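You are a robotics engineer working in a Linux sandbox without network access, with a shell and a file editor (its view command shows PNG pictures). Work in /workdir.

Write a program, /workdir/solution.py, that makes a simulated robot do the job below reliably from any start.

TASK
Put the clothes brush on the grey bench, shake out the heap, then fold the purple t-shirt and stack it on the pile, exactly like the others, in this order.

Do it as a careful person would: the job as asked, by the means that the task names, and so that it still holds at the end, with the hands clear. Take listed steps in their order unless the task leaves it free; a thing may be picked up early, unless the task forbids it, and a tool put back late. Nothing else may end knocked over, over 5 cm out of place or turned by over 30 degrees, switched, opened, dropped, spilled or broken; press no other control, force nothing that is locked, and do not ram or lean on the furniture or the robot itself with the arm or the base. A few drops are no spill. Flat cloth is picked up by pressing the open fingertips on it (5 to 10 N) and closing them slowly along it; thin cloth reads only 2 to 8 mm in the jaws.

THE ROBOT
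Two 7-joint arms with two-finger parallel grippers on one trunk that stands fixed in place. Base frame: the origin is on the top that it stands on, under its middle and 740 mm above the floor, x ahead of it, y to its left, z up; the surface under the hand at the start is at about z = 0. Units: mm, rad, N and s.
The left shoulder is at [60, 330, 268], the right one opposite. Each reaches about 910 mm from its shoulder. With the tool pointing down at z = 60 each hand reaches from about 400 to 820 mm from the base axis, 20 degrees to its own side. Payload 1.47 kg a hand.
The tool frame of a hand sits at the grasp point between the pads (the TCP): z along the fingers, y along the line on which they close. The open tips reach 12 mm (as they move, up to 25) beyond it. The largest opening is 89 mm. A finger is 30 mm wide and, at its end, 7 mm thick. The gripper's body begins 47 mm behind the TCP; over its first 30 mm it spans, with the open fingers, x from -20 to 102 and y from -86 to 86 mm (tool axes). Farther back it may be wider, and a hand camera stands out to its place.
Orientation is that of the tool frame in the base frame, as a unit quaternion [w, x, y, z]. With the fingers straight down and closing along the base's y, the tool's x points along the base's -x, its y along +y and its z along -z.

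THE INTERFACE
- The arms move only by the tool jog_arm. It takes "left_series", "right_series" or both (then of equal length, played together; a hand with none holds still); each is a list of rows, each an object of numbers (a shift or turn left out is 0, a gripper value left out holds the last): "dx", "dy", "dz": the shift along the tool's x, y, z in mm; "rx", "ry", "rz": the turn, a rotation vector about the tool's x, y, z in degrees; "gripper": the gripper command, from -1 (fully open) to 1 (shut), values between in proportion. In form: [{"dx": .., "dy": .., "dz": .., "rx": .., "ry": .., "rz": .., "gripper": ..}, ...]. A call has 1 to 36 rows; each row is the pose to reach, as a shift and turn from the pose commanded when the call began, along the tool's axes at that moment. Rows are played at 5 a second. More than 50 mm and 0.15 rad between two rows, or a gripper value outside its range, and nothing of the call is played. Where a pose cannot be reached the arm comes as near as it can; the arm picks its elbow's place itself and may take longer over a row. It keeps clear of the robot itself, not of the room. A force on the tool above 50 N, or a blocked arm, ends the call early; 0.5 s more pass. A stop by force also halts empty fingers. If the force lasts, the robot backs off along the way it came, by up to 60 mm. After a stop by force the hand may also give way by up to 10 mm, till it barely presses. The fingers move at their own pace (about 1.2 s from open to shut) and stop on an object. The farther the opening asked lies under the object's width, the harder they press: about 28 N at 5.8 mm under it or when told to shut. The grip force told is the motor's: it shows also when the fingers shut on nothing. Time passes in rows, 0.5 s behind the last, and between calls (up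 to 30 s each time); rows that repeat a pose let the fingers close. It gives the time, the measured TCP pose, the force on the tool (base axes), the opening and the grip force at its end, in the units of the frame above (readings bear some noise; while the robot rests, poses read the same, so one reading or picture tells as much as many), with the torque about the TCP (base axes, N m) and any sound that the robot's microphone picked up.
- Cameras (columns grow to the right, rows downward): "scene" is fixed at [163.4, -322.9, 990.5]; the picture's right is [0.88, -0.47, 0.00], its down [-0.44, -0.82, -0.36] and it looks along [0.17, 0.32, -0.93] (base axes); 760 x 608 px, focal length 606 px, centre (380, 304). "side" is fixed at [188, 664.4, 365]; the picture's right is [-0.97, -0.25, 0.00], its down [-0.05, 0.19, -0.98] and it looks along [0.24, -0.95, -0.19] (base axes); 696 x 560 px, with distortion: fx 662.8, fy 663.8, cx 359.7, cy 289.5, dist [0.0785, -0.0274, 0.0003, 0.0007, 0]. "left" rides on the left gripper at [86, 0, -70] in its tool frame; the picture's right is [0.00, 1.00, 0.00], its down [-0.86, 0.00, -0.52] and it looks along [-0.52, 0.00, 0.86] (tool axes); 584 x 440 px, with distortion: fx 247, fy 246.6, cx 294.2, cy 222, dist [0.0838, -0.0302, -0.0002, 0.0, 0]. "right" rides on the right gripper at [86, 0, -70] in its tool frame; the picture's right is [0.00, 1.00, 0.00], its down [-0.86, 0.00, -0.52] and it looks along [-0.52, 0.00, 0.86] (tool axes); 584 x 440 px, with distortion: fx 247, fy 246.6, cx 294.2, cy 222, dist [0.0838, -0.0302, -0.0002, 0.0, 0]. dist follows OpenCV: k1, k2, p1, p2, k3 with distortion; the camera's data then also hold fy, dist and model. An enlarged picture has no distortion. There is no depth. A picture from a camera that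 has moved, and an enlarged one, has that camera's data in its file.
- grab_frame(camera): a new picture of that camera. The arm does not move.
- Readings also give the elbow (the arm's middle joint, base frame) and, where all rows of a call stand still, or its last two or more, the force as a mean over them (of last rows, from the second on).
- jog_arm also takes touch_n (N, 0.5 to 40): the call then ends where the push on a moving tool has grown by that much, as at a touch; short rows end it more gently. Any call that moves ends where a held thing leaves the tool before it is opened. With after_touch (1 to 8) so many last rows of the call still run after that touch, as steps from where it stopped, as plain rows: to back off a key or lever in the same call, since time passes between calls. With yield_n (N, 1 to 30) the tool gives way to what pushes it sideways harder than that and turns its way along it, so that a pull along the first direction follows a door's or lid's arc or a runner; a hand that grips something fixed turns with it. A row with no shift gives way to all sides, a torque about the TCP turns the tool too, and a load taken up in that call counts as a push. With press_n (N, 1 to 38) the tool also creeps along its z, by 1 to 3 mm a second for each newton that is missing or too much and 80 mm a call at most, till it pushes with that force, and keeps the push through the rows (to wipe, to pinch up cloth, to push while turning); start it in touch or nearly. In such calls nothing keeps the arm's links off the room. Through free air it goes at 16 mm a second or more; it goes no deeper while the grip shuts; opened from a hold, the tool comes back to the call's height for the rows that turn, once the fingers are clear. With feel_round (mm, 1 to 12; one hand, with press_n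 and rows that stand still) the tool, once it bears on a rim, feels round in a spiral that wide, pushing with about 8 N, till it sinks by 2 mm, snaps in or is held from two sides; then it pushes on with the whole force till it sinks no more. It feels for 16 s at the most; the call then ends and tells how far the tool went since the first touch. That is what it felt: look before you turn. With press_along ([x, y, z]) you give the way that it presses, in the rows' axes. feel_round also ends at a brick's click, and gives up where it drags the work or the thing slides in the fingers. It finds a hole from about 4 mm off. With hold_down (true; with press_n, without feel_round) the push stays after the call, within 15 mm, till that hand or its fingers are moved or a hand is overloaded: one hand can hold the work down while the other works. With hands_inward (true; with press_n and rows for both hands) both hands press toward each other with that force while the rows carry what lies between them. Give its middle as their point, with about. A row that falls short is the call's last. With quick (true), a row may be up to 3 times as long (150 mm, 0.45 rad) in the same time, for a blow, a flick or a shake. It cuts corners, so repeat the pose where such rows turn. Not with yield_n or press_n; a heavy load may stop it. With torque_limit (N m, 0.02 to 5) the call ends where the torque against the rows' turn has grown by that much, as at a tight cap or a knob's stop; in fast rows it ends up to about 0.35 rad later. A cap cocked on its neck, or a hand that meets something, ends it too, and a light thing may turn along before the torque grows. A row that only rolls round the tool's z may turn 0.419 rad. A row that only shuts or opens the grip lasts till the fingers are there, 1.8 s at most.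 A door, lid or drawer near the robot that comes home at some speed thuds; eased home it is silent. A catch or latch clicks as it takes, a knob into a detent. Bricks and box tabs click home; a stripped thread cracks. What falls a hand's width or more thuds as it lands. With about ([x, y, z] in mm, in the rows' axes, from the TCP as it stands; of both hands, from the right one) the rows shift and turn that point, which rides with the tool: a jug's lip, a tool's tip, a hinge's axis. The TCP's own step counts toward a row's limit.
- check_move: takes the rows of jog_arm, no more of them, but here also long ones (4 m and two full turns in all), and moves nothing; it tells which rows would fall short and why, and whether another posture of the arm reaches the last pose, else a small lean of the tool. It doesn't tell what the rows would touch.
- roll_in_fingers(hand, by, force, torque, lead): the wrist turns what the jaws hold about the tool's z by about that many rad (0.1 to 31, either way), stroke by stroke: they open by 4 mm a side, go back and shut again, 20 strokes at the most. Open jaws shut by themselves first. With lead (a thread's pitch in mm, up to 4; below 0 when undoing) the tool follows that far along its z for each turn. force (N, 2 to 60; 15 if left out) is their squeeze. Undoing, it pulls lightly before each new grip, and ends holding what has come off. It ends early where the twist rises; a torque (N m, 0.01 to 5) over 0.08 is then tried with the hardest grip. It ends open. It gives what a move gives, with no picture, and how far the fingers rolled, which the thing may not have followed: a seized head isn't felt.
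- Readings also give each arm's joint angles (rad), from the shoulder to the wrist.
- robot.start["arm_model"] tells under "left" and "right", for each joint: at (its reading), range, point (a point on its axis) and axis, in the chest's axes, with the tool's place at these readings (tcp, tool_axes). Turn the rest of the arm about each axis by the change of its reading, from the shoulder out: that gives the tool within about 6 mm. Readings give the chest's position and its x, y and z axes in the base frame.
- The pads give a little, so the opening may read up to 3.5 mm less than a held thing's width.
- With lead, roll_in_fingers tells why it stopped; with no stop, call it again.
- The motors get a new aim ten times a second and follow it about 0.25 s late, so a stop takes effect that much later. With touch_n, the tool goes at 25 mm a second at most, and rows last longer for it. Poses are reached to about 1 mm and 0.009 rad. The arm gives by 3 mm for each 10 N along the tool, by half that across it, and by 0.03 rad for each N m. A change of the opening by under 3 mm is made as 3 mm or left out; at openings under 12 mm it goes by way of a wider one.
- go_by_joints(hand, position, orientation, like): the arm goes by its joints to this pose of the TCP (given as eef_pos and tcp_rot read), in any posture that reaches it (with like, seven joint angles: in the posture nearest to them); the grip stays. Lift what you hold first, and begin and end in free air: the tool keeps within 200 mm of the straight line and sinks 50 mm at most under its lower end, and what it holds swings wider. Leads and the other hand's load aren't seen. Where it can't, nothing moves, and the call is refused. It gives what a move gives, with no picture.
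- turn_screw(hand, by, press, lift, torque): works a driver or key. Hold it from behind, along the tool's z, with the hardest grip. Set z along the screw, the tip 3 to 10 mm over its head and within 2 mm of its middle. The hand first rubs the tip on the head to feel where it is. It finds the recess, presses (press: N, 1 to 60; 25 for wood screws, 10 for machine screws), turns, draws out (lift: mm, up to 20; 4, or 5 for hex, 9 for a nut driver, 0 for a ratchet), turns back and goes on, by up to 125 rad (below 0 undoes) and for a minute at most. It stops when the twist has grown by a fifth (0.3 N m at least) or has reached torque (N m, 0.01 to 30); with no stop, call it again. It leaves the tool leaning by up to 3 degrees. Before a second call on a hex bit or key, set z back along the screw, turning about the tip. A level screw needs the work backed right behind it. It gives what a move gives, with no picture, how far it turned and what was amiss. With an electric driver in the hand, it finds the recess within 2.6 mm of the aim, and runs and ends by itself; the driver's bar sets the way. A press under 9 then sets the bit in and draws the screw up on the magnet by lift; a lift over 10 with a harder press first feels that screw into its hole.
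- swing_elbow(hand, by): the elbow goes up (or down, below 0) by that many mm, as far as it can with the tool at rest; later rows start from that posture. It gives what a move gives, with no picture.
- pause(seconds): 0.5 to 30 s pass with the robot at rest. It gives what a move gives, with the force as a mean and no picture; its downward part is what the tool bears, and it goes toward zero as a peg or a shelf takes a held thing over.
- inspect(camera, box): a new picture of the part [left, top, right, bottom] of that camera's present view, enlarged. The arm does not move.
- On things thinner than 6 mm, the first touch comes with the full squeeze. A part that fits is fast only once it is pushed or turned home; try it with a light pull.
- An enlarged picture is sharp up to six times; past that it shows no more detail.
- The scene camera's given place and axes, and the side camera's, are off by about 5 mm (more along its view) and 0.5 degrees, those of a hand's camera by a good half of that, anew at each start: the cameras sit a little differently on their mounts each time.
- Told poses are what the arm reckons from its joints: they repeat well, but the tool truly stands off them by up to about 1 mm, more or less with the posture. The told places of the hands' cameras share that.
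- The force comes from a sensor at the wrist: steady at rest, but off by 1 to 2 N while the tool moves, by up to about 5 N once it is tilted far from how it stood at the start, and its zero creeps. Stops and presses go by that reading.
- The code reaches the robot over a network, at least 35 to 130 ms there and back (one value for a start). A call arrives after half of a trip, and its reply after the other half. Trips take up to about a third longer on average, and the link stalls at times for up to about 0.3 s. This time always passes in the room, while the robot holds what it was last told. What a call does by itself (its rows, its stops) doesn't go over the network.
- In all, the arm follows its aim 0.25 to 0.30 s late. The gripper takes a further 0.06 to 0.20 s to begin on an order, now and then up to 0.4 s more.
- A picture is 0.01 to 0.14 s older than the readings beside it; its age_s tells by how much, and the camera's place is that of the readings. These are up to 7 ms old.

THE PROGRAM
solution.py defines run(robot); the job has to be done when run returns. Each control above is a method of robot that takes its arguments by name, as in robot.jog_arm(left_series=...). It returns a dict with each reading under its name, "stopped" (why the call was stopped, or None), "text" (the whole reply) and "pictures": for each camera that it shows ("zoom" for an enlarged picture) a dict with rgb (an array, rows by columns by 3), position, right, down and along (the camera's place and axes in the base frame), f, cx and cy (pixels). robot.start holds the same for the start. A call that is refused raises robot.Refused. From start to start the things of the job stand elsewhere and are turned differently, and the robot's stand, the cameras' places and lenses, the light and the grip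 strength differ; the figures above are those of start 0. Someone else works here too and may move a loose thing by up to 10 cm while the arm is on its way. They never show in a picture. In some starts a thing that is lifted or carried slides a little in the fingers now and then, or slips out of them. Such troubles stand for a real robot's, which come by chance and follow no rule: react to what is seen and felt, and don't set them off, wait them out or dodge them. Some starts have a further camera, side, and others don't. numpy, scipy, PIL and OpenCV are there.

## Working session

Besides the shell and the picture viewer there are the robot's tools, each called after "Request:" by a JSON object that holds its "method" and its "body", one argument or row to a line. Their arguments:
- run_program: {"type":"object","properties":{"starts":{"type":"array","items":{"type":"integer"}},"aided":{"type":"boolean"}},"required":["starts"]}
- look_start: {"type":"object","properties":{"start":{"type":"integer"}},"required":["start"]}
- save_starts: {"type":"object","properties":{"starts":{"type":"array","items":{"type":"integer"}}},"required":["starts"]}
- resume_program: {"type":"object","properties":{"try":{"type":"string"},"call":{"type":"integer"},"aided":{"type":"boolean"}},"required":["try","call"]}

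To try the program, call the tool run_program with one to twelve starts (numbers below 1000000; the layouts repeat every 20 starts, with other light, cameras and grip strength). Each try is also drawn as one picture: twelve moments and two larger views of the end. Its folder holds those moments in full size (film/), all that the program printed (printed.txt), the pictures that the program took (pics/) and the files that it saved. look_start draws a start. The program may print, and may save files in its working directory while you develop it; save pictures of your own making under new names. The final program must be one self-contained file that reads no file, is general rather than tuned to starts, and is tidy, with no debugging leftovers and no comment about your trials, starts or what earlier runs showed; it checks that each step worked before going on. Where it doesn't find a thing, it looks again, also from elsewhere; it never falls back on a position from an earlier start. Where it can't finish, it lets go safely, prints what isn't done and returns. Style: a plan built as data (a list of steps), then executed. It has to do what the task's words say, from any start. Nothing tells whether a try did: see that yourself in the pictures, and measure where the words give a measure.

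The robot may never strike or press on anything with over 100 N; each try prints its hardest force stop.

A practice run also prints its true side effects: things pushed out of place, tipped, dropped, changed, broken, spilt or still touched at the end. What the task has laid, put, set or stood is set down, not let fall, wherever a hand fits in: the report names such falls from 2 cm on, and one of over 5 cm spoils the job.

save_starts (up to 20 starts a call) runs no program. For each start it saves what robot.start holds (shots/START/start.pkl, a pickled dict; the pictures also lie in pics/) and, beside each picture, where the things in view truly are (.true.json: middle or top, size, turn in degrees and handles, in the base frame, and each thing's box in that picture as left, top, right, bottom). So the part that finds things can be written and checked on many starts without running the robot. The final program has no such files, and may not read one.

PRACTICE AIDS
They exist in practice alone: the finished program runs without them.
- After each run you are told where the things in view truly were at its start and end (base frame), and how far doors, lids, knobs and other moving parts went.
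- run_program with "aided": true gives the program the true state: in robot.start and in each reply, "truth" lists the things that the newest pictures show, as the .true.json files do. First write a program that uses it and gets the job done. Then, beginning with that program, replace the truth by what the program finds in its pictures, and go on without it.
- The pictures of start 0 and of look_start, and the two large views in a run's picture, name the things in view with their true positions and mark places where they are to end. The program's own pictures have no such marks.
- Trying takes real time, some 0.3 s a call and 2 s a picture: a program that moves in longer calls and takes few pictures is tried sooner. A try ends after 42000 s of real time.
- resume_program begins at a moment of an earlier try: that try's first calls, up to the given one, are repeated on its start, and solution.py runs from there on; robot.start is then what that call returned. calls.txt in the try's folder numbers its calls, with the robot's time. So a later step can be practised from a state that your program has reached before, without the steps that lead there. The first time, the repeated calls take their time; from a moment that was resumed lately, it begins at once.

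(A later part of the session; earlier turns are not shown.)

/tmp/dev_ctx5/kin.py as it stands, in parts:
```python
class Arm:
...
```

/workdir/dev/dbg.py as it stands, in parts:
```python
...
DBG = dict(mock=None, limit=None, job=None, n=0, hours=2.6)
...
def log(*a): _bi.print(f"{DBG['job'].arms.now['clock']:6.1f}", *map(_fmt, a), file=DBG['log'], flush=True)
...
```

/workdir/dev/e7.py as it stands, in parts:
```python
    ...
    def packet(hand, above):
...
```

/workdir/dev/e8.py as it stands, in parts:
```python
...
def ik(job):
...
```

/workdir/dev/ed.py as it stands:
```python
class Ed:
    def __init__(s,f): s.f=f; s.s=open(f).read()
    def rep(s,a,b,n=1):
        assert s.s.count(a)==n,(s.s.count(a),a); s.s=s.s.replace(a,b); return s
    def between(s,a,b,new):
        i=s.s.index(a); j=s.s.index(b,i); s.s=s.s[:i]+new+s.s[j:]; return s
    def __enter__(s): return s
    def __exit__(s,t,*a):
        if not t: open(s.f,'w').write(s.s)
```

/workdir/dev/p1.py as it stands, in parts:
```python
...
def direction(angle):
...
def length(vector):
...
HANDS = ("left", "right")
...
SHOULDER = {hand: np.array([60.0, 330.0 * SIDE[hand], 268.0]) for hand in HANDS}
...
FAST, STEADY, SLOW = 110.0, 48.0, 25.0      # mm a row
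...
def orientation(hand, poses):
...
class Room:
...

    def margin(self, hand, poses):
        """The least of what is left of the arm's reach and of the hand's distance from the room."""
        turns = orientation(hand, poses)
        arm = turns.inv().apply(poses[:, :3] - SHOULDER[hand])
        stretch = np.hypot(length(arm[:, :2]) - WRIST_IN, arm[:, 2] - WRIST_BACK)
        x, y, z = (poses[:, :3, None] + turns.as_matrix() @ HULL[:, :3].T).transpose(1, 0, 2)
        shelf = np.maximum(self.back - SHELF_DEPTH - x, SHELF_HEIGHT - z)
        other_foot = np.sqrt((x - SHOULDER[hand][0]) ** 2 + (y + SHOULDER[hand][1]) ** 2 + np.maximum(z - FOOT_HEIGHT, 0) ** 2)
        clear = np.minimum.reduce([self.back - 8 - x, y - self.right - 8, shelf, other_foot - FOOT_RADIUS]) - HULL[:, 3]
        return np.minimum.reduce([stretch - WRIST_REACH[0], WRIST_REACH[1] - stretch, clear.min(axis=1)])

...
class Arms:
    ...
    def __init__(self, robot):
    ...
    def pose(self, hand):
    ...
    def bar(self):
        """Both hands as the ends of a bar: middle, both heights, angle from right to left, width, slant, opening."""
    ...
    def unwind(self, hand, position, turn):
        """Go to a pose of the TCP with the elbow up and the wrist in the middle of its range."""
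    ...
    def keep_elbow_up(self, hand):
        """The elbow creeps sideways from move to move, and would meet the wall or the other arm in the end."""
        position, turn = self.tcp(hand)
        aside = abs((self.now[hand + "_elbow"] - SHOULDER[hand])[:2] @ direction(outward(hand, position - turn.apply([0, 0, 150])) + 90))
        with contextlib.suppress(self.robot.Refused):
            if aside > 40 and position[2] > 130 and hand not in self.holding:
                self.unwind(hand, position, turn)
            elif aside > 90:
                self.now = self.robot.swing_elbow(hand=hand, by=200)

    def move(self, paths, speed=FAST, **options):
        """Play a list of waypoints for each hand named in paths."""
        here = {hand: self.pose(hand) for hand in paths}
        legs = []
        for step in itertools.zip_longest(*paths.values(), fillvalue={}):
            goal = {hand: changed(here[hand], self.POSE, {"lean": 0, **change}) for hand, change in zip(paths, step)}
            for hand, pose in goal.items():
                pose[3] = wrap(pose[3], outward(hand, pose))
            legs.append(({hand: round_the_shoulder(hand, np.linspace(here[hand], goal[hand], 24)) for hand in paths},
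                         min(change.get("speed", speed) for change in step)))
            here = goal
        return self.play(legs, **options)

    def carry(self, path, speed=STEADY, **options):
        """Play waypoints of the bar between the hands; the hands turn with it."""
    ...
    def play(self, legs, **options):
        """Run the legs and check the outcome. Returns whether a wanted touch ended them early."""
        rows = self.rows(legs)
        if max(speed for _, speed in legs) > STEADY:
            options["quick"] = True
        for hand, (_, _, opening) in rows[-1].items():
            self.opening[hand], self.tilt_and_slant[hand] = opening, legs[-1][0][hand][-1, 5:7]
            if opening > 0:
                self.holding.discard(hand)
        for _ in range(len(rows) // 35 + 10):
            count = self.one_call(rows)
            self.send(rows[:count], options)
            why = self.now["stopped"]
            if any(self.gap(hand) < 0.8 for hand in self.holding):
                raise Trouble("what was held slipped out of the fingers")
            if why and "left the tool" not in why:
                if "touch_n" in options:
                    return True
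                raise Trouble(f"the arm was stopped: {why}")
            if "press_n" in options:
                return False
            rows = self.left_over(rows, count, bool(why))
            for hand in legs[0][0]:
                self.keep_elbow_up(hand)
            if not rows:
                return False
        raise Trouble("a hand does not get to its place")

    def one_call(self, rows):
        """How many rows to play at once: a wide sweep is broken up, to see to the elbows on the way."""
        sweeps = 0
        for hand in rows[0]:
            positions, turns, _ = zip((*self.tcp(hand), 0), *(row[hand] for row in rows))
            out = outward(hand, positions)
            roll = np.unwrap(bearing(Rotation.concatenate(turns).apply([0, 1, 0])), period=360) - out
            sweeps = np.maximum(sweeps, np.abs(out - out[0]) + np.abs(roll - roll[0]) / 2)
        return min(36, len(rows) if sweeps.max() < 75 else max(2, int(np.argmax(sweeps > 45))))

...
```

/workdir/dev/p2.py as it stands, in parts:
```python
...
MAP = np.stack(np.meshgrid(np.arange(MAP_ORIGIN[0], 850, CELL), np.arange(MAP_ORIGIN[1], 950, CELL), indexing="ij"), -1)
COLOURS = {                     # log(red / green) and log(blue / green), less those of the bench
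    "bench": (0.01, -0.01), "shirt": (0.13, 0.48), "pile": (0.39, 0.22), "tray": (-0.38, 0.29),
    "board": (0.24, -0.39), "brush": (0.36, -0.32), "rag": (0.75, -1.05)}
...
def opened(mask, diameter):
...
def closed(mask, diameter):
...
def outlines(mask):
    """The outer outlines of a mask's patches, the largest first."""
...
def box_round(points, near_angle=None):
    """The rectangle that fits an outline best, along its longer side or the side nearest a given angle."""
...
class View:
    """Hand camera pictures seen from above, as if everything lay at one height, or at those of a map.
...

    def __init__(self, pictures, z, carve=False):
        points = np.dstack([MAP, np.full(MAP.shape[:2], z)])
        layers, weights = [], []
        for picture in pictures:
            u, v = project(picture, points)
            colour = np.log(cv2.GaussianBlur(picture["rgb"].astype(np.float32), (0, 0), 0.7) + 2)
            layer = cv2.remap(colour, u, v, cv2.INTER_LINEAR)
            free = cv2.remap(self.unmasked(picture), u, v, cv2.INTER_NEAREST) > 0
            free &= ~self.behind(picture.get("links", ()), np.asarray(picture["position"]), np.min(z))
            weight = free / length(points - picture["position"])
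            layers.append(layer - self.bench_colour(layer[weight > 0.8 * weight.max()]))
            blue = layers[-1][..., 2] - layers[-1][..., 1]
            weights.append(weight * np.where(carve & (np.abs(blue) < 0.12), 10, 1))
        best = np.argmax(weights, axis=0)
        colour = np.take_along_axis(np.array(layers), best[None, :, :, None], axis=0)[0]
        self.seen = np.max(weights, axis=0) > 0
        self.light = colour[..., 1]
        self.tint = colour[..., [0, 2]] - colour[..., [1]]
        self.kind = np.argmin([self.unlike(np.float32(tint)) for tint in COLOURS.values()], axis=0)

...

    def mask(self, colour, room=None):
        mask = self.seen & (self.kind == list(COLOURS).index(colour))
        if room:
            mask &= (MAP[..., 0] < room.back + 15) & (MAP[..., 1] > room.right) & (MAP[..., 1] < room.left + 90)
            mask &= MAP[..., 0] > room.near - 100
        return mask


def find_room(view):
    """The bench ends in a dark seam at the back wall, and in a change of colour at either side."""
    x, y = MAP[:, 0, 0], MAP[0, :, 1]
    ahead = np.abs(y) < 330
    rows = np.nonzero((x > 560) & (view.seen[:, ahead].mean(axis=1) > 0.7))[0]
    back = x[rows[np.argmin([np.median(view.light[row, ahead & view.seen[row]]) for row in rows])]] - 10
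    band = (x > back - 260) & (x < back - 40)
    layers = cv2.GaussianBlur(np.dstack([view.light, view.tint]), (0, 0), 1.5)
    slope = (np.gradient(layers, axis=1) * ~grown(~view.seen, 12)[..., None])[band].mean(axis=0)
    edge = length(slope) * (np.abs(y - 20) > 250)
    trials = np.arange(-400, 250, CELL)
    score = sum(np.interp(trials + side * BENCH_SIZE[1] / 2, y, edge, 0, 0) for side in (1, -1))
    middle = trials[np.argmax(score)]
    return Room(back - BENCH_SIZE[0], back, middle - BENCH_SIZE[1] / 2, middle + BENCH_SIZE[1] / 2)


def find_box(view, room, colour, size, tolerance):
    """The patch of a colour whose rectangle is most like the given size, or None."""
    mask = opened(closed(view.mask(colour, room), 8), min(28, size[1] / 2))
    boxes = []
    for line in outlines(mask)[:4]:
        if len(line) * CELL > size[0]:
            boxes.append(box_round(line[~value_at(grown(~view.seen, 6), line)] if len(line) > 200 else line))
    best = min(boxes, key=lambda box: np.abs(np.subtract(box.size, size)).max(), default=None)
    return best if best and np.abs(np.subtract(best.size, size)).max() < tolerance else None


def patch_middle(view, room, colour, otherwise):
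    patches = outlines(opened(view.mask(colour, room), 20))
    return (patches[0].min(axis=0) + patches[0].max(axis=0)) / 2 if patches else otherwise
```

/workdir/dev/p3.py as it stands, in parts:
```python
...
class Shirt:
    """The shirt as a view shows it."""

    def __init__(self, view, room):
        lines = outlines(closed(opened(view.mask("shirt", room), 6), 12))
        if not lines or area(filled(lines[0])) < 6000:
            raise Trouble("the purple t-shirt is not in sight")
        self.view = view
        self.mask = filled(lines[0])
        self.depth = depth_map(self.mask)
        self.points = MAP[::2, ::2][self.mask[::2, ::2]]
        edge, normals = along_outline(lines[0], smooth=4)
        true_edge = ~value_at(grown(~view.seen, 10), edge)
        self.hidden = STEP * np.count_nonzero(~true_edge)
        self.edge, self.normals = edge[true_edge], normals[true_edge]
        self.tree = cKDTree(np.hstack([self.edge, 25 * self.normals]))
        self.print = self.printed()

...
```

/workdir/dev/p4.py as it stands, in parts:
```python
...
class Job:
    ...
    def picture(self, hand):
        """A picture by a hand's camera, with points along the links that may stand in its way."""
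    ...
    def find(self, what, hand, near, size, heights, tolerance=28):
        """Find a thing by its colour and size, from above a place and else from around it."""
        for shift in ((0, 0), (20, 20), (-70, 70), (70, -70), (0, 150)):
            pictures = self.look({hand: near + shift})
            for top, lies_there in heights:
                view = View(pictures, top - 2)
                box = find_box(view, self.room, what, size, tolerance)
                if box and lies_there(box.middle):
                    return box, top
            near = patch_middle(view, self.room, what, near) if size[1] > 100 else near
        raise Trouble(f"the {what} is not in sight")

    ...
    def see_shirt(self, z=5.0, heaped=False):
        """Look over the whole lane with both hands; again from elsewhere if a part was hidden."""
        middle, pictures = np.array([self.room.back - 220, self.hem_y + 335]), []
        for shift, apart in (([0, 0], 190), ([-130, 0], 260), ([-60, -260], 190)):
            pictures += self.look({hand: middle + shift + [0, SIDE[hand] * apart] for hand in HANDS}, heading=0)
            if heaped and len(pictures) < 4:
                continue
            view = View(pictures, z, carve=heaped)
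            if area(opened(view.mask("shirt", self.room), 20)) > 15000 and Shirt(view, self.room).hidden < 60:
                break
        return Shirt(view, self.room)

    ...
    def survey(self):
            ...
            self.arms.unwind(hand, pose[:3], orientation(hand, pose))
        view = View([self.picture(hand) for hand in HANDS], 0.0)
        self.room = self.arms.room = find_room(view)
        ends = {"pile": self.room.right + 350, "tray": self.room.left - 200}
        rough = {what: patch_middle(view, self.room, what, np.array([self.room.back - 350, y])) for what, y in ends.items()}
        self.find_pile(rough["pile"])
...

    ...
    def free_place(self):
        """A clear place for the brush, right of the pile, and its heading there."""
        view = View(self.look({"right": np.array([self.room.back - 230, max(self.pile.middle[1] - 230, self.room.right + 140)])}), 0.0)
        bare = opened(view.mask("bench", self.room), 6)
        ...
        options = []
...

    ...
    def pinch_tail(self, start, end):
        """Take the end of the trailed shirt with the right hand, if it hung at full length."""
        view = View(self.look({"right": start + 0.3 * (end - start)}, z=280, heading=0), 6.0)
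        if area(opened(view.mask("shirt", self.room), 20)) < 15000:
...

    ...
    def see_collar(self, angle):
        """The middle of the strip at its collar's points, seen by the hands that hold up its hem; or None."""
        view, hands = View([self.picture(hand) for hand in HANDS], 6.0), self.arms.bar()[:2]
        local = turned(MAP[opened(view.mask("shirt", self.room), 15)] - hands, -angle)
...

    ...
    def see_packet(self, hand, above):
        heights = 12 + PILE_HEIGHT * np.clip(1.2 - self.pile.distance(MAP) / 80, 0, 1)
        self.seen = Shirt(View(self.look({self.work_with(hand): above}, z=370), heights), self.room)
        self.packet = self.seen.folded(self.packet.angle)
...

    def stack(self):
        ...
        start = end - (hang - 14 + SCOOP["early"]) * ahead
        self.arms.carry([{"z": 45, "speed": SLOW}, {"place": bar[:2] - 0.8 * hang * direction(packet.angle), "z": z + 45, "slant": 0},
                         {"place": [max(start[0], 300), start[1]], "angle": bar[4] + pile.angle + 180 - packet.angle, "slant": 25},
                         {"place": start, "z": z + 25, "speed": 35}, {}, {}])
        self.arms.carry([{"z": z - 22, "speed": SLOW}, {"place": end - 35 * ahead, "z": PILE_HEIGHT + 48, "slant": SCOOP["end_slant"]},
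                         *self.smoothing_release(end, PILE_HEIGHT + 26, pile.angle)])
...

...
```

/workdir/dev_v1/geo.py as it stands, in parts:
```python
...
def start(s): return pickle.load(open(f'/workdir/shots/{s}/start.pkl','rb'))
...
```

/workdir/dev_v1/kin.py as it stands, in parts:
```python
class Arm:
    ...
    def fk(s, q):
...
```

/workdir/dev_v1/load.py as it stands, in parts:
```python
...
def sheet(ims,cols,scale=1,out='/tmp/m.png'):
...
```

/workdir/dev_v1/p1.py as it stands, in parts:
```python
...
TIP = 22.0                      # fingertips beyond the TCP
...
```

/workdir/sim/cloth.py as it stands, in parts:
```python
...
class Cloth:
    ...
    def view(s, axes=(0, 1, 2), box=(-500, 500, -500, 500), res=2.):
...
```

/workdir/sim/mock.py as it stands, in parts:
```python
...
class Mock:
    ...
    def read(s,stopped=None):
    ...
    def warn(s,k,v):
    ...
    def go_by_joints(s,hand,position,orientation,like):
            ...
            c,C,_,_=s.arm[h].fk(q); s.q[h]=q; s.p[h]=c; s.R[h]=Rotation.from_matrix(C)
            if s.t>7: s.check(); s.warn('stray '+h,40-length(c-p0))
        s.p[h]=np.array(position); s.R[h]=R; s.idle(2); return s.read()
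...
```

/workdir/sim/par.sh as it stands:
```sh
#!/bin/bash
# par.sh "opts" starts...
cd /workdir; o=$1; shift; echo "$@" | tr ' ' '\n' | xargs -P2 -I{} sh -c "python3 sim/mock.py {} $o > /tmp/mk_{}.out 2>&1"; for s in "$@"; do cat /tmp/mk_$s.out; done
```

```bash
cd /workdir; cut_(){ sed -e 's/ gap [0-9.]* g[0-9.]* F\[[^]]*\]//g' | cut -c1-170; }; grep -B22 "!!!!! make" /tmp/mk/8/log.txt | cut_;  awk '($1>156 && $1<168)|| ($1>210 && $1<236)' /tmp/mk/4/log.txt | cut_; awk '($1>196 && $1<222)' /tmp/mk/19/log.txt | cut_;  awk '($1>160 && $1<176)' /tmp/mk/12/log.txt | cut_
```

```text
  44.1   jog 10 {touch_n: 6}  | l [266, 677, 16, -4, 0] e[124, 405, 549]
  46.2   jog 6 {}  | l [266, 677, 16, -4, 0] e[124, 405, 549]
  49.8   jog 15 {}  | l [28, 670, 120, 53, 0] e[6, 287, 558]
  52.0   jog 8 {}  | l [-81, 590, 120, 90, 0] e[18, 209, 537]
  54.5   jog 4 {}  | l [-81, 590, 34, 90, 0] e[35, 300, 563]
  56.7   jog 11 {touch_n: 2} touch | l [-81, 590, 13, 90, 0] e[33, 329, 564]
  59.7   jog 11 {}  | l [-81, 590, 126, 90, 0] e[46, 217, 543]
  61.7 UNWIND left (-2.1, -0.5, 0.0, 2.8, 0.0, 0.9, -0.5)
  62.8   jog 2 {quick: True}  | r [300, -532, 310, -40, 0] e[-42, -279, 543]
  62.8 > find (tray, left, [30.0, 590.0], (310.0, 230.0), ((94.0, method), (50.0, function))) 
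  64.4   jog 5 {quick: True}  | l [21, 668, 340, 97, 22] e[139, 165, 503]
  66.4 UNWIND left (-1.7, -0.8, 0.0, 2.5, 0.0, 1.1, -0.0)
  68.6   jog 6 {quick: True}  | l [305, 566, 340, 44, 22] e[6, 148, 497]
  70.6 UNWIND left (-0.8, -0.8, 0.0, 2.5, 0.0, 1.1, -0.0)
  72.9   jog 7 {quick: True}  | l [-61, 648, 340, 111, 22] e[5, 141, 491]
  74.9 UNWIND left (-1.9, -0.8, 0.0, 2.5, 0.0, 1.1, -0.0)
  77.0   jog 6 {quick: True}  | l [271, 583, 340, 53, 15] e[53, 154, 508]
  79.0 UNWIND left (-0.9, -0.7, 0.0, 2.4, 0.0, 1.3, 0.1)
  80.3   jog 3 {quick: True}  | l [372, 466, 340, 24, 22] e[-84, 221, 505]
  82.3 UNWIND left (-0.4, -0.8, 0.0, 2.5, 0.0, 1.1, -0.0)
  84.6   jog 7 {quick: True}  | l [47, 670, 340, 92, 22] e[-56, 169, 490]
  86.6 UNWIND left (-1.6, -0.8, 0.0, 2.5, 0.0, 1.1, -0.0)
  86.6 !!!!! make room Trouble('the tray is not in sight')
 156.3   jog 21 {}  | l [332, 639, 130, 90, 0] e[77, 350, 564] | r [400, 142, 130, 90, 0] e[162, -190, 510]
 158.4   jog 7 {quick: True}  | l [405, 664, 340, 0, 22] e[22, 309, 562] | r [394, 285, 340, 0, 22] e[137, -164, 503]
 158.4 ===== hem real 0 min
 160.6   jog 5 {quick: True}  | l [270, 590, 310, 51, 0] e[-10, 271, 551]
 160.6 > find (pile, right, [376.3, -88.8], (340.0, 276.0), ((44.0, function))) 
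 162.4   jog 6 {quick: True}  | r [337, -119, 340, 37, 22] e[-16, -490, 507]
 164.4 UNWIND right (0.7, -0.8, 0.0, 2.4, 0.0, 1.1, 0.0)
 164.4 < find (Box([368.4, -90.1], (340.4, 276.5), 11.0), 44.0)
 164.4 > scoop (Box([308.0, 448.2], (665, 275), 90.0), -1, 38.0, 7.0, 9.0) 
 164.4 > end_spots (Box([308.0, 448.2], (665, 275), 90.0), -1, 38.0) 
 164.4 < end_spots {left: [412.5, 153.7], right: [203.5, 153.7]}
 166.0   jog 3 {quick: True}  | l [390, 320, 209, 22, 1] e[-24, 273, 548] | r [260, 22, 221, 16, 7] e[-7, -364, 556]
 212.1   jog 5 {press_n: 4.0}  | l [449, 238, 6, 4, 0] e[156, 300, 548] | r [236, 223, 6, 4, 0] e[127, -101, 446]
 215.3   jog 13 {}  | l [451, 213, 12, 4, 0] e[162, 307, 547] | r [237, 198, 12, 4, 0] e[125, -77, 411]
 219.4   jog 17 {}  | l [442, -11, 395, 27, 60] e[-2, 351, 558] | r [250, -106, 395, 26, -8] e[29, -460, 534]
 221.4   jog 7 {}  | l [361, 5, 395, 67, 48] e[-26, 358, 552] | r [280, -193, 395, 67, 17] e[49, -538, 480]
 226.1   jog 15 {}  | l [176, -18, 375, 78, 0] e[60, 306, 565] | r [219, -228, 375, 101, 8] e[-36, -443, 526]
 231.5   jog 23 {}  | l [503, 45, 170, 78, 0] e[163, 276, 542] | r [545, -165, 170, 101, 0] e[150, -274, 546]
 232.9   jog 4 {quick: True}  | l [390, 323, 241, 64, 0] e[-32, 348, 550]
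 234.2   jog 3 {quick: True}  | l [334, 513, 286, 56, 0] e[-61, 352, 539]
 196.8   jog 6 {quick: True}  | l [507, -250, 135, 0, 0] e[219, 113, 395] | r [308, -248, 135, 20, 0] e[-80, -342, 530]
 198.1   jog 3 {}  | l [507, -250, 15, 0, 0] e[231, 101, 351] | r [308, -248, 9, 20, 0] e[44, -328, 565]
 201.0   jog 5 {press_n: 4.0}  | l [507, -250, 12, 0, 0] e[231, 101, 349] | r [308, -248, 6, 20, 0] e[51, -327, 566]
 203.6   jog 10 {}  | l [507, -230, 15, 0, 0] e[232, 106, 362] | r [301, -229, 9, 20, 0] e[48, -328, 566]
 205.7   jog 7 {}  | l [508, -325, 145, 0, 10] e[214, 99, 376] | r [301, -325, 145, 20, 0] e[-112, -326, 511]
 207.1   jog 4 {}  | l [507, -139, 145, 0, 4] e[200, 220, 507] | r [301, -140, 145, 20, 0] e[-53, -333, 544]
 208.8   jog 5 {}  | l [507, 0, 145, 0, 0] e[148, 281, 548] | r [301, 0, 145, 20, 0] e[43, -298, 564]
 213.4   jog 16 {}  | l [507, 199, 130, 0, 0] e[62, 286, 562] | r [300, 199, 130, 20, 0] e[215, -207, 490]
 215.4 UNWIND left (0.2, -0.1, 0.1, 2.6, -0.4, 0.3, 0.6)
 217.4 UNWIND right (1.1, 0.4, 0.0, 1.7, -0.0, 1.0, 0.8)
 219.2   jog 6 {quick: True}  | r [386, -281, 257, -21, 0] e[-16, -425, 540]
 221.2 UNWIND right (0.1, -0.5, -0.0, 2.4, 0.0, 1.3, 0.5)
 160.8   jog 28 {}  | l [285, 337, 104, 90, -2] e[-101, 297, 516] | r [285, -233, 104, 90, 0] e[-67, -404, 527]
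 160.8 > note_hold ([265.0, 52.0], 570.0, 1) 
 162.8   jog 7 {quick: True}  | l [412, 258, 340, 0, 22] e[-92, 386, 518] | r [407, -96, 340, 0, 22] e[-58, -332, 541]
 164.8 UNWIND right (0.6, -0.5, 0.0, 2.3, 0.0, 1.0, 0.6)
 164.8 ===== second real 0 min
 164.8 > pinch ({left: ([651.0, 242.0], -15.0), right: ([593.0, -203.0], -60.0)}) 
 167.1   jog 5 {quick: True}  | l [651, 242, 135, -15, 44] e[181, 315, 540] | r [593, -203, 135, -60, 0] e[196, -289, 530]
 168.3   jog 3 {}  | l [651, 242, 9, -15, 44] e[277, 320, 472] | r [593, -203, 9, -60, 0] e[246, -273, 494]
 172.0   jog 7 {press_n: 6}  | l [651, 242, 0, -15, 44] e[284, 320, 464] | r [593, -203, 0, -60, 0] e[250, -272, 489]
```

```bash
cd /workdir; cat > /tmp/x.py <<'E'
_fb=find_box
_V=[]
def find_box(view,room,colour,size,tol):
    r=_fb(view,room,colour,size,tol)
    if colour=='tray':
        _V.append(up(rgb(view)[:260,540:])); sheet(_V,4); log('FB',r, [box_round(l) for l in outlines(opened(closed(view.mask(colour, room), 8),28))[:2]])
    return r
E
EXTRA=/tmp/x.py sim/par.sh "until=3" 8 | cut -c1-200; grep FB /tmp/mk/8/log.txt
```

```text
8 [] FAIL edges [5, 436, 8, 470] neck [-66.0, 388.0] z 1..65 tray 229 awake 0s t 91 pics 14 swings 11 5s {}
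    could not make room: the tray is not in sight
    limit
  36.9 FB None (Box([259.9, 575.4], (277.9, 206.2), -4.5))
  36.9 FB Box([257.7, 566.8], (311.5, 231.0), -4.5) (Box([257.7, 566.8], (311.5, 231.0), -4.5))
  66.4 FB None (Box([221.2, 551.2], (592.5, 387.5), 0.0))
  66.4 FB None (Box([246.2, 531.2], (667.5, 432.5), 0.0))
  70.6 FB None (Box([63.8, 525.0], (202.5, 135.1), 0.0), Box([62.5, 690.6], (205.0, 88.9), 0.0))
  70.6 FB None (Box([31.2, 517.2], (227.5, 154.5), 0.0), Box([27.5, 700.6], (230.0, 98.8), 0.0))
  74.9 FB None (Box([58.6, 534.0], (412.1, 287.1), -90.0), Box([347.2, 638.2], (344.2, 117.4), -24.0))
  74.9 FB None (Box([74.8, 517.0], (462.5, 321.5), -89.5), Box([396.4, 632.1], (392.9, 130.5), -24.0))
  82.3 FB None (Box([90.0, 482.5], (165.0, 70.0), 0.0), Box([118.8, 693.8], (107.5, 62.5), 0.0))
  82.3 FB None (Box([51.0, 481.0], (188.2, 79.5), -1.5), Box([77.5, 717.5], (135.0, 70.0), 0.0))
  86.6 FB None (Box([227.5, 552.5], (600.0, 385.0), 0.0))
  86.6 FB None (Box([250.0, 531.2], (675.0, 432.5), 0.0))
  89.4 FB None (Box([221.2, 551.2], (592.5, 387.5), 0.0))
  89.4 FB None (Box([246.2, 531.2], (667.5, 432.5), 0.0))
  91.1 FB None (Box([40.0, 606.2], (277.5, 205.0), -90.0))
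  91.1 FB Box([28.8, 592.5], (310.0, 232.5), -90.0) (Box([28.8, 592.5], (310.0, 232.5), -90.0))
```

View /tmp/m.png

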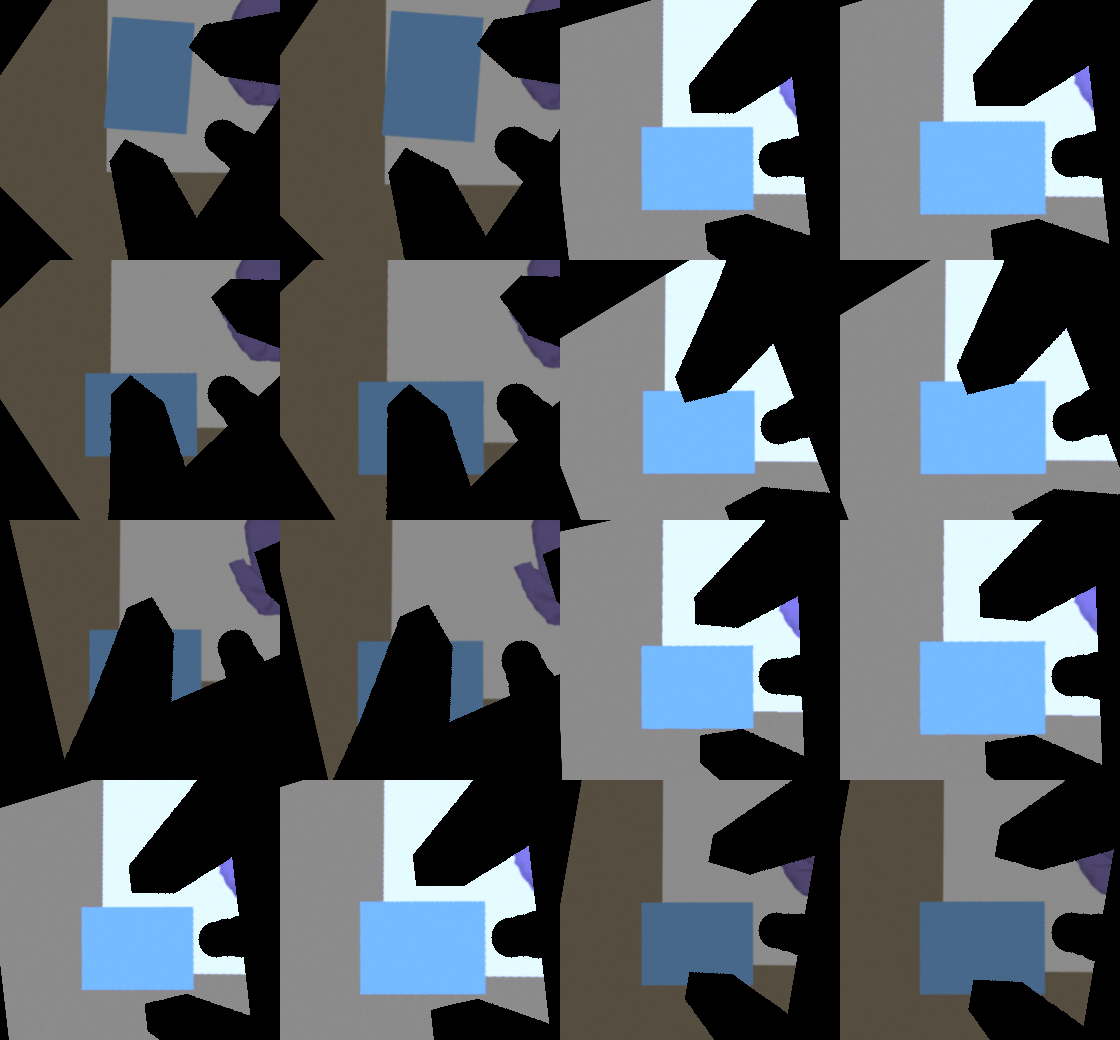

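```bash
cd /workdir && python3 - <<'E'
import sys,re; sys.path.insert(0,'dev')
from ed import Ed
with Ed('dev/p1.py') as e:
    e.rep("    def margin(self, hand, poses):",'''    def beyond(self, places):
        """How far places lie off the bench."""
        x, y = places[..., 0], places[..., 1]
        return np.maximum.reduce([self.near - x, x - self.back, self.right - y, y - self.left])

    def margin(self, hand, poses):''')
with Ed('dev/p2.py') as e:
    e.rep("    def __init__(self, pictures, z, carve=False):\n","    def __init__(self, pictures, z, room, carve=False):\n        self.room = room\n        on_bench = room.beyond(MAP) < 0 if room else True\n")
    e.rep("layer[weight > 0.8 * weight.max()]","layer[weight * on_bench > 0.8 * np.max(weight * on_bench)]")
    e.between("    def mask(self, colour, room=None):","def find_room",'''    def mask(self, colour):
        """Where a colour is seen, on the bench or over one of its open edges."""
        walled = (MAP[..., 0] > self.room.back + 15) | (MAP[..., 1] < self.room.right)
        return self.seen & (self.kind == list(COLOURS).index(colour)) & ~walled & (self.room.beyond(MAP) < 100)


''')
    e.rep("def find_box(view, room, colour","def find_box(view, colour"); e.rep("def patch_middle(view, room, colour","def patch_middle(view, colour")
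    e.rep("view.mask(colour, room)","view.mask(colour)",2)
with Ed('dev/p3.py') as e:
    e.rep("def __init__(self, view, room):","def __init__(self, view):"); e.rep('view.mask("shirt", room)','view.mask("shirt")')
with Ed('dev/p4.py') as e:
    e.s=re.sub(r'view\.mask\(("\w+"), self\.room\)',r'view.mask(\1)',e.s)
    e.s=e.s.replace("Shirt(view, self.room)","Shirt(view)").replace("find_box(view, self.room, ","find_box(view, ").replace("patch_middle(view, self.room, ","patch_middle(view, ")
    e.rep("View(pictures, top - 2)","View(pictures, top - 2, self.room)")
    e.rep("View(pictures, z, carve=heaped)","View(pictures, z, self.room, carve=heaped)")
    e.rep("""        view = View([self.picture(hand) for hand in HANDS], 0.0)
        self.room = self.arms.room = find_room(view)
""","""        pictures = [self.picture(hand) for hand in HANDS]
        self.room = self.arms.room = find_room(View(pictures, 0.0, None))
        view = View(pictures, 0.0, self.room)
""")
    e.rep("self.room.right + 140)])}), 0.0)","self.room.right + 140)])}), 0.0, self.room)")
    e.rep("z=280, heading=0), 6.0)","z=280, heading=0), 6.0, self.room)")
    e.rep("for hand in HANDS], 6.0), self","for hand in HANDS], 6.0, self.room), self")
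    e.rep("z=370), heights), self.room)","z=370), heights, self.room))")
    e.between("""        self.arms.carry([{"z": 45, "speed": SLOW}, {"place": bar[:2] - 0.8""","""        self.arms.carry([{"z": z - 22""",'''        turn = pile.angle + 180 - packet.angle
        lifted = bar[:2] - 0.8 * hang * direction(packet.angle)
        self.arms.carry([{"z": 45, "speed": SLOW}, {"place": lifted, "z": min(z + 10, 340), "slant": 0},
                         {"place": [min(lifted[0], self.room.back - 400), lifted[1]], "angle": bar[4] + turn},
                         {"z": z + 40, "slant": 10}, {"place": [max(start[0], 260), start[1]], "slant": 25},
                         {"place": start, "z": z + 25, "speed": 35}, {}, {}])
''')
E
grep -n "View(\|Shirt(" dev/p*.py dev/dbg.py sim/mock.py dev/e7.py | cut -c1-150
time EXTRA=/workdir/dev/e7.py sim/par.sh "lim=200" 0 3 4 7 8 12 16 13 | sed -e "s/FAIL edges.*awake//; s/'//g"; cut_(){ sed -e 's/ gap [0-9.]* g[0-9.]* F\[[^]]*\]//g' | cut -c1-170; }; grep -A22 "===== stack" /tmp/mk/4/log.txt | cut_
```

```text
dev/p4.py:66:                view = View(pictures, top - 2, self.room)
dev/p4.py:86:            view = View(pictures, z, self.room, carve=heaped)
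dev/p4.py:87:            if area(opened(view.mask("shirt"), 20)) > 15000 and Shirt(view).hidden < 60:
dev/p4.py:89:        return Shirt(view)
dev/p4.py:100:        self.room = self.arms.room = find_room(View(pictures, 0.0, None))
dev/p4.py:101:        view = View(pictures, 0.0, self.room)
dev/p4.py:135:        view = View(self.look({"right": np.array([self.room.back - 230, max(self.pile.middle[1] - 230, self.room.right + 140)])}), 0.0, 
dev/p4.py:335:        view = View(self.look({"right": start + 0.3 * (end - start)}, z=280, heading=0), 6.0, self.room)
dev/p4.py:338:        tip, inward, _ = Shirt(view).tip(direction(bearing(start - end)))
dev/p4.py:511:        view, hands = View([self.picture(hand) for hand in HANDS], 6.0, self.room), self.arms.bar()[:2]
dev/p4.py:547:        self.seen = Shirt(View(self.look({self.work_with(hand): above}, z=370), heights, self.room))
0 []  12s t 324 pics 25 swings 43 12s {ARM-low L@stack: (-14, 258)}
3 []  13s t 351 pics 25 swings 56 15s {}
4 []  10s t 273 pics 25 swings 32 13s {cloth on tray@discard: (-2, 108), ARM-rightwall R@hem: (-28, 162), ARM-rightwall R@stack: (-60, 225)}
7 []  8s t 335 pics 23 swings 55 11s {shelf L@discard: (-2, 125), ARM-off R@stack: (-14, 252)}
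8 []  9s t 286 pics 25 swings 37 11s {}
12 []  10s t 336 pics 25 swings 48 12s {ARM-low L@second: (-91, 170), ARM-arms@hem: (-65, 220), hands@hem: (-65, 208), ARM-arms@stack: (-2, 264), ARM-low L@stack: (-33, 268)}
16 []  7s t 270 pics 25 swings 29 11s {ARM-rightwall R@hem: (-36, 156), ARM-rightwall R@stack: (-87, 216)}
13 []  13s t 340 pics 25 swings 51 13s {}
 200.7 ===== stack real 0 min
 200.7 > scoop (Box([351.7, 80.4], (362.0, 280.0), 93.6), 1, 52.0, 14.0, 24.0) 
 200.7 > end_spots (Box([351.7, 80.4], (362.0, 280.0), 93.6), 1, 52.0) 
 200.7 < end_spots {left: [451.2, 203.8], right: [237.8, 188.6]}
 202.1   jog 2 {quick: True}  | l [372, 171, 314, -24, 16] e[-71, 406, 524] | r [361, -210, 268, -9, 4] e[-55, -298, 541]
 204.1 UNWIND right (0.4, -0.5, 0.0, 2.3, -0.0, 1.3, 0.6)
 205.9   jog 6 {quick: True}  | l [449, 238, 135, 4, 0] e[65, 343, 565] | r [236, 223, 135, 4, 0] e[175, -149, 475]
 207.9 UNWIND right (1.3, 0.6, 0.0, 1.4, -0.1, 1.3, 1.2)
 209.2   jog 3 {}  | l [449, 238, 9, 4, 0] e[152, 301, 549] | r [236, 223, 9, 4, 0] e[126, -102, 448]
 212.1   jog 5 {press_n: 4.0}  | l [449, 238, 6, 4, 0] e[156, 300, 548] | r [236, 223, 6, 4, 0] e[127, -101, 446]
 215.3   jog 13 {}  | l [451, 213, 12, 4, 0] e[162, 307, 547] | r [237, 198, 12, 4, 0] e[125, -77, 411]
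 218.6   jog 13 {}  | l [449, -4, 340, 20, 22] e[131, 273, 551] | r [247, -74, 340, 18, -15] e[30, -435, 545]
 221.0   jog 9 {}  | l [322, 66, 340, 77, 21] e[11, 353, 561] | r [282, -144, 340, 80, 16] e[60, -494, 516]
 226.5   jog 19 {}  | l [176, -18, 375, 78, 0] e[64, 309, 565] | r [219, -228, 375, 101, 8] e[6, -492, 512]
 232.9   jog 23 {}  | l [503, 45, 170, 78, 0] e[158, 269, 542] | r [545, -165, 170, 101, 0] e[152, -279, 547]
 234.3   jog 4 {quick: True}  | l [390, 323, 241, 64, 0] e[-30, 370, 549]
 235.6   jog 3 {quick: True}  | l [334, 513, 286, 56, 0] e[-70, 379, 531]
 237.6 UNWIND left (-0.6, -0.5, 0.0, 2.3, 0.0, 1.4, 0.4)
 238.6   jog 2 {quick: True}  | l [270, 590, 310, 51, 0] e[-22, 280, 550]
 240.5   jog 6 {quick: True}  | r [337, -119, 370, 37, 22] e[-63, -440, 516]
 240.5 ===== put the tray back real 0 min
 242.6   jog 6 {quick: True}  | r [300, -385, 310, -13, 0] e[-116, -400, 498]
 244.6 UNWIND right (-0.2, -0.8, 0.0, 2.4, 0.0, 1.6, 0.0)
real	0m53.118s
user	1m40.014s
sys	0m1.967s
```

```bash
cd /workdir && python3 - <<'E'
import sys,re; sys.path.insert(0,'dev')
from ed import Ed
with Ed('dev/p1.py') as e:
    e.between("        with contextlib.suppress(self.robot.Refused):\n            if aside > 40","    def move(",'''        if aside > (0.7 if hand in self.holding else 0.4) * self.room.leeway(hand) and position[2] > 130:
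            with contextlib.suppress(self.robot.Refused):
                self.unwind(hand, position, turn)

''')
    e.rep("    def margin(self, hand, poses):",'''    def leeway(self, hand):
        """How far an elbow may stray to the side."""
        return min(150, SHOULDER[hand][1] - self.right - 135)

    def margin(self, hand, poses):''')
    e.rep("np.abs(out - out[0]) + np.abs(roll - roll[0]) / 2)","(np.abs(out - out[0]) + np.abs(roll - roll[0]) / 2) / self.room.leeway(hand))")
    e.rep("sweeps.max() < 75 else max(2, int(np.argmax(sweeps > 45)))","sweeps.max() < 0.5 else max(2, int(np.argmax(sweeps > 0.33)))")
    e.rep("len(rows) // 35 + 10","len(rows) // 35 + 14")
with Ed('sim/mock.py') as e:
    e.rep("s.warn('stray '+h,40-length(c-p0))","s.warn('stray '+h,(10 if s.att[h] or s.rigid[h] or h in DBG['job'].arms.holding else 30)-length(c-p0))")
E
time EXTRA=/workdir/dev/e7.py sim/par.sh "lim=200" $(seq 0 19) | sed -e "s/FAIL edges.*awake//; s/'//g"
```

```text
0 []  8s t 278 pics 25 swings 20 11s {ARM-arms@hem: (-6, 175), ARM-arms@stack: (-2, 200), stray R@stack: (-13, 209), ARM-low L@stack: (-14, 218)}
1 []  8s t 288 pics 25 swings 27 11s {stray R@make room: (-2, 63), stray R@hem: (-4, 181), ARM-arms@stack: (-2, 208), stray R@stack: (-18, 218), ARM-low L@stack: (-22, 225), stray R@put the t: (-5, 271)}
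2 []  8s t 301 pics 25 swings 30 13s {stray R@stack: (-7, 225)}
3 []  11s t 319 pics 25 swings 36 15s {stray R@make room: (-18, 66), stray L@hem: (-2, 188), stray R@stack: (-4, 240), stray R@put the t: (-8, 302)}
4 []  9s t 291 pics 25 swings 32 15s {cloth on tray@discard: (-5, 106), ARM-rightwall R@hem: (-28, 167), ARM-rightwall R@stack: (-17, 234)}
5 []  10s t 309 pics 25 swings 38 13s {shelf L@discard: (-5, 115), ARM-off L@discard: (-8, 123), stray L@discard: (-152, 123), ARM-rightwall R@stack: (-9, 249)}
6 []  9s t 310 pics 25 swings 34 13s {stray R@make room: (-2, 65), stray L@hem: (-2, 179), stray R@stack: (-16, 240)}
7 []  8s t 302 pics 23 swings 35 12s {stray R@make room: (-30, 66), shelf L@discard: (-2, 115), ARM-off R@stack: (-8, 222), stray R@stack: (-3, 222), stray R@put the t: (-15, 277)}
8 []  8s t 271 pics 25 swings 27 12s {stray R@stack: (-6, 212)}
9 []  7s t 311 pics 25 swings 38 13s {ARM-rightwall R@hem: (-4, 180), ARM-rightwall R@stack: (-19, 253)}
10 []  8s t 311 pics 25 swings 34 12s {stray R@make room: (-17, 62), stray R@stack: (-5, 235), stray R@put the t: (-6, 294)}
11 []  7s t 297 pics 25 swings 34 12s {ARM-rightwall R@hem: (-24, 173), ARM-rightwall R@stack: (-21, 238)}
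12 []  8s t 311 pics 25 swings 34 13s {stray R@make room: (-26, 70), ARM-low L@second: (-90, 160), ARM-arms@hem: (-78, 205), hands@hem: (-65, 191), stray R@hem: (-12, 203), ARM-arms@stack: (-5, 244), ARM-low L@stack: (-33, 249), stray R@put the t: (-31, 287)}
13 []  11s t 308 pics 25 swings 33 14s {stray R@make room: (-19, 63), stray L@discard: (-5, 115), stray R@hem: (-10, 203), stray R@stack: (-7, 237)}
14 []  10s t 305 pics 25 swings 32 14s {stray R@make room: (-8, 64), ARM-low L@second: (-85, 155), ARM-arms@stack: (-2, 224), stray R@stack: (-9, 234), stray R@put the t: (-13, 288)}
15 []  8s t 339 pics 27 swings 29 14s {stray R@make room: (-6, 82), stray L@hem: (-2, 191), stray R@stack: (-6, 242), stray R@put the t: (-8, 290)}
16 []  7s t 303 pics 25 swings 34 14s {ARM-rightwall R@hem: (-16, 179), ARM-rightwall R@stack: (-59, 247)}
17 []  8s t 309 pics 25 swings 33 13s {stray R@make room: (-15, 63), stray R@stack: (-9, 232)}
18 []  8s t 309 pics 25 swings 34 13s {stray R@stack: (-14, 238), stray R@put the t: (-1, 292)}
19 []  11s t 296 pics 25 swings 28 15s {ARM-arms@hem: (-78, 192), hands@hem: (-65, 178), ARM-arms@stack: (-2, 216), stray R@stack: (-31, 227), ARM-low L@stack: (-102, 233), reach L@stack: (-29, 234), ik L@stack: (-15, 234), stray R@put the t: (-3, 280)}
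real	2m16.848s
user	4m23.662s
sys	0m5.260s
```

```bash
cd /workdir; grep -h "something outside" runs/011_start4/log.txt runs/010_start4/log.txt | cut -c1-1200 | head -4;  cut_(){ sed -e 's/ gap [0-9.]* g[0-9.]* F\[[^]]*\]//g' | cut -c1-170; }; grep -A22 "===== stack" /tmp/mk/16/log.txt | cut_; grep -B3 -A6 "===== hem" /tmp/mk/4/log.txt | cut_
```

```text
  75.6   jog 8 {quick: True} stopped in row 8 (right hand): the arm was blocked (forearm on something outside); the commanded pose is now the measured one | r [330, -162, 322, -8, 0] gap 88.8 g0.1 F[0.0, 0.1, 0.3] q3 -0.4
  75.6 !!!!! DRY discard Trouble('the arm was stopped: stopped in row 8 (right hand): the arm was blocked (forearm on something outside); the commanded pose is now the measured one')
  77.0   jog 5 {quick: True} stopped in row 4 (right hand): the arm was blocked (forearm on something outside); the commanded pose is now the measured one | l [397, 661, 341, 4, 1] gap 88.8 g0.1 F[-1.2, 1.2, 2.0] q3 -0.2 | r [328, -179, 321, -8, -1] gap 88.8 g0.0 F[0.0, 0.3, 0.1] q3 -0.4
  77.0 !!!!! discard Trouble('the arm was stopped: stopped in row 4 (right hand): the arm was blocked (forearm on something outside); the commanded pose is now the measured one')
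 224.2 ===== stack real 0 min
 224.2 > scoop (Box([352.9, 80.4], (362.0, 280.0), 93.6), 1, 52.0, 14.0, 24.0) 
 224.2 > end_spots (Box([352.9, 80.4], (362.0, 280.0), 93.6), 1, 52.0) 
 224.2 < end_spots {left: [452.4, 203.9], right: [238.9, 188.6]}
 225.5   jog 2 {quick: True}  | l [373, 171, 314, -23, 16] e[-75, 397, 525] | r [358, -206, 268, -8, 4] e[-55, -300, 541]
 227.5 UNWIND right (0.4, -0.5, 0.0, 2.3, -0.0, 1.3, 0.6)
 228.8   jog 3 {quick: True}  | l [404, 198, 242, -13, 9] e[-35, 375, 547] | r [266, -52, 215, -3, 4] e[-3, -350, 558]
 230.8 UNWIND right (0.9, -0.3, 0.0, 2.4, -0.1, 1.2, 1.0)
 232.2   jog 4 {quick: True}  | l [450, 239, 135, 4, 0] e[65, 339, 565] | r [237, 223, 135, 4, 0] e[135, -140, 484]
 233.5   jog 3 {}  | l [450, 239, 9, 4, 0] e[153, 304, 549] | r [237, 223, 9, 4, 0] e[148, -108, 446]
 236.4   jog 5 {press_n: 4.0}  | l [450, 239, 6, 4, 0] e[157, 303, 548] | r [237, 223, 6, 4, 0] e[148, -107, 444]
 239.6   jog 13 {}  | l [452, 213, 12, 4, 0] e[163, 310, 546] | r [238, 198, 12, 4, 0] e[143, -82, 410]
 242.7   jog 12 {}  | l [458, -17, 340, 13, 20] e[146, 265, 546] | r [248, -61, 340, 10, -18] e[8, -407, 551]
 244.5   jog 6 {}  | l [386, 42, 340, 49, 25] e[64, 318, 565] | r [247, -120, 340, 49, 0] e[4, -460, 530]
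 249.2   jog 20 {}  | l [161, 66, 375, 79, 0] e[3, 356, 559] | r [122, -145, 375, 79, 0] e[19, -508, 503]
 251.2 UNWIND right (0.9, -0.8, -0.1, 2.2, 0.3, 1.9, -0.5)
 252.6   jog 4 {}  | l [227, 53, 269, 78, -16] e[34, 333, 565] | r [188, -158, 269, 79, -11] e[-32, -453, 523]
 254.6 UNWIND right (0.7, -0.7, -0.1, 2.5, 0.2, 1.7, -0.8)
 256.1   jog 4 {}  | l [328, 33, 181, 78, -17] e[114, 286, 557] | r [289, -177, 181, 80, -15] e[15, -377, 558]
 260.1   jog 16 {}  | l [487, 2, 170, 79, 0] e[164, 259, 538] | r [448, -208, 170, 79, 0] e[68, -344, 565]
 261.5   jog 4 {quick: True}  | l [389, 304, 242, 65, 0] e[-30, 365, 549]
 262.8   jog 3 {quick: True}  | l [338, 508, 286, 56, 0] e[-67, 374, 534]
 264.8 UNWIND left (-0.6, -0.5, -0.0, 2.3, 0.0, 1.4, 0.4)
 159.9   jog 21 {}  | l [332, 639, 130, 90, 0] e[77, 350, 564] | r [400, 142, 130, 90, 0] e[162, -190, 510]
 161.3   jog 4 {quick: True}  | l [369, 652, 270, 45, 11] e[37, 313, 564] | r [397, 214, 270, 45, 11] e[141, -189, 517]
 162.8   jog 4 {quick: True}  | l [405, 664, 340, 0, 22] e[21, 310, 562] | r [394, 285, 340, 0, 22] e[137, -164, 503]
 162.8 ===== hem real 0 min
 165.0   jog 5 {quick: True}  | l [270, 590, 310, 51, 0] e[-12, 273, 551]
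 165.0 > find (pile, right, [376.3, -88.8], (340.0, 276.0), ((44.0, function))) 
 166.6   jog 5 {quick: True}  | r [352, -14, 340, 28, 16] e[39, -397, 557]
 167.7   jog 2 {quick: True}  | r [337, -119, 340, 37, 22] e[-18, -490, 506]
 169.7 UNWIND right (0.7, -0.8, 0.0, 2.4, 0.0, 1.1, 0.0)
 169.7 < find (Box([368.4, -90.1], (340.4, 276.5), 11.0), 44.0)
```

```bash
cd /workdir && python3 - <<'E'
exec(open('/workdir/dev/ikfit.py').read().split("if __name__")[0])
A=ARM['right']; pose=np.array([330,-162,322,-8,0,0,0,89.]); R=orientation('right',pose); p=pose[:3]-R.apply([0,0,TIP])
q,_=A.ik(p,R.as_matrix(),[.55,-.6,0,2.3,0,1.3,.7])
for k in range(60):
    c,C,P,Ax=A.fk(q); n=np.linalg.svd(np.vstack([np.cross(Ax,c-P).T/300,Ax.T]))[2][-1]; n*=-np.sign(n[2]); 
    knee=P[4]+Ax[4]*((P[3]-P[4])@Ax[4])
    if k%4==0: print(q,P[2],P[3],knee)
    q,_=A.ik(p,R.as_matrix(),q+.04*n)
    if q[2]<-.55: break
E
grep -B8 "something outside" runs/011_start4/log.txt | head -10 | cut -c1-220
```

```text
[ 0.55 -0.54  0.    2.21  0.    1.48  0.7 ] [ -68.61 -409.63  519.  ] [ -30.47 -385.89  546.11] [ -24.26 -381.99  623.2 ]
[ 0.67 -0.54 -0.08  2.21 -0.04  1.48  0.74] [ -58.72 -424.47  518.73] [ -20.99 -400.07  545.82] [ -13.05 -398.75  622.84]
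[ 0.79 -0.55 -0.17  2.21 -0.09  1.48  0.79] [ -48.22 -439.15  517.52] [ -10.95 -414.11  544.67] [  -1.24 -415.38  621.49]
[ 0.91 -0.57 -0.25  2.21 -0.13  1.49  0.84] [ -36.76 -453.66  515.45] [  -0.   -427.98  542.69] [  11.61 -431.85  619.16]
[ 1.02 -0.58 -0.33  2.2  -0.18  1.5   0.89] [ -24.   -467.86  512.58] [  12.22 -441.52  539.91] [  25.97 -447.93  615.85]
[ 1.14 -0.61 -0.41  2.2  -0.23  1.51  0.95] [ -10.06 -482.12  508.48] [  25.53 -455.11  535.98] [  41.55 -464.14  611.21]
[ 1.25 -0.64 -0.49  2.2  -0.28  1.53  1.  ] [   5.41 -496.24  503.09] [  40.29 -468.54  530.82] [  58.81 -480.2   605.11]
  61.6   jog 11 {}  | l [-79, 589, 126, 90, 0] gap 44.8 g0.1 F[0.1, 0.1, 0.3] q3 -0.8
  62.7   jog 2 {quick: True}  | r [300, -387, 311, -14, 0] gap 88.8 g0.1 F[0.1, -0.1, -0.1] q3 0.0
  62.7 > find (tray, left, [30.0, 590.0], (310.0, 230.0), ((94.0, method), (50.0, function))) 
  64.4   jog 5 {quick: True}  | l [36, 540, 341, 97, 22] gap 88.8 g0.1 F[0.0, 0.1, 0.0] q3 -0.1
  64.4 < find (Box([32.5, 590.0], (310.0, 230.0), -90.0), 50.0)
  64.4 ===== discard real 1 min
  68.6   jog 9 {quick: True}  | l [411, 668, 341, 0, 22] gap 88.8 g0.1 F[0.0, 0.2, 0.2] q3 -0.2 | r [393, 284, 342, 0, 22] gap 88.8 g0.1 F[-0.2, 0.1, 0.3] q3 1.0
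  71.9 UNWIND right (1.4, 0.5, -0.5, 1.1, 0.3, 1.1, 0.9)
  75.6   jog 8 {quick: True} stopped in row 8 (right hand): the arm was blocked (forearm on something outside); the commanded pose is now the measured one | r [330, -162, 322, -8, 0] gap 88.8 g0.1 F[0.0, 0.1, 0.3] q3 -0.
  75.6 !!!!! DRY discard Trouble('the arm was stopped: stopped in row 8 (right hand): the arm was blocked (forearm on something outside); the commanded pose is now the measured one')
```

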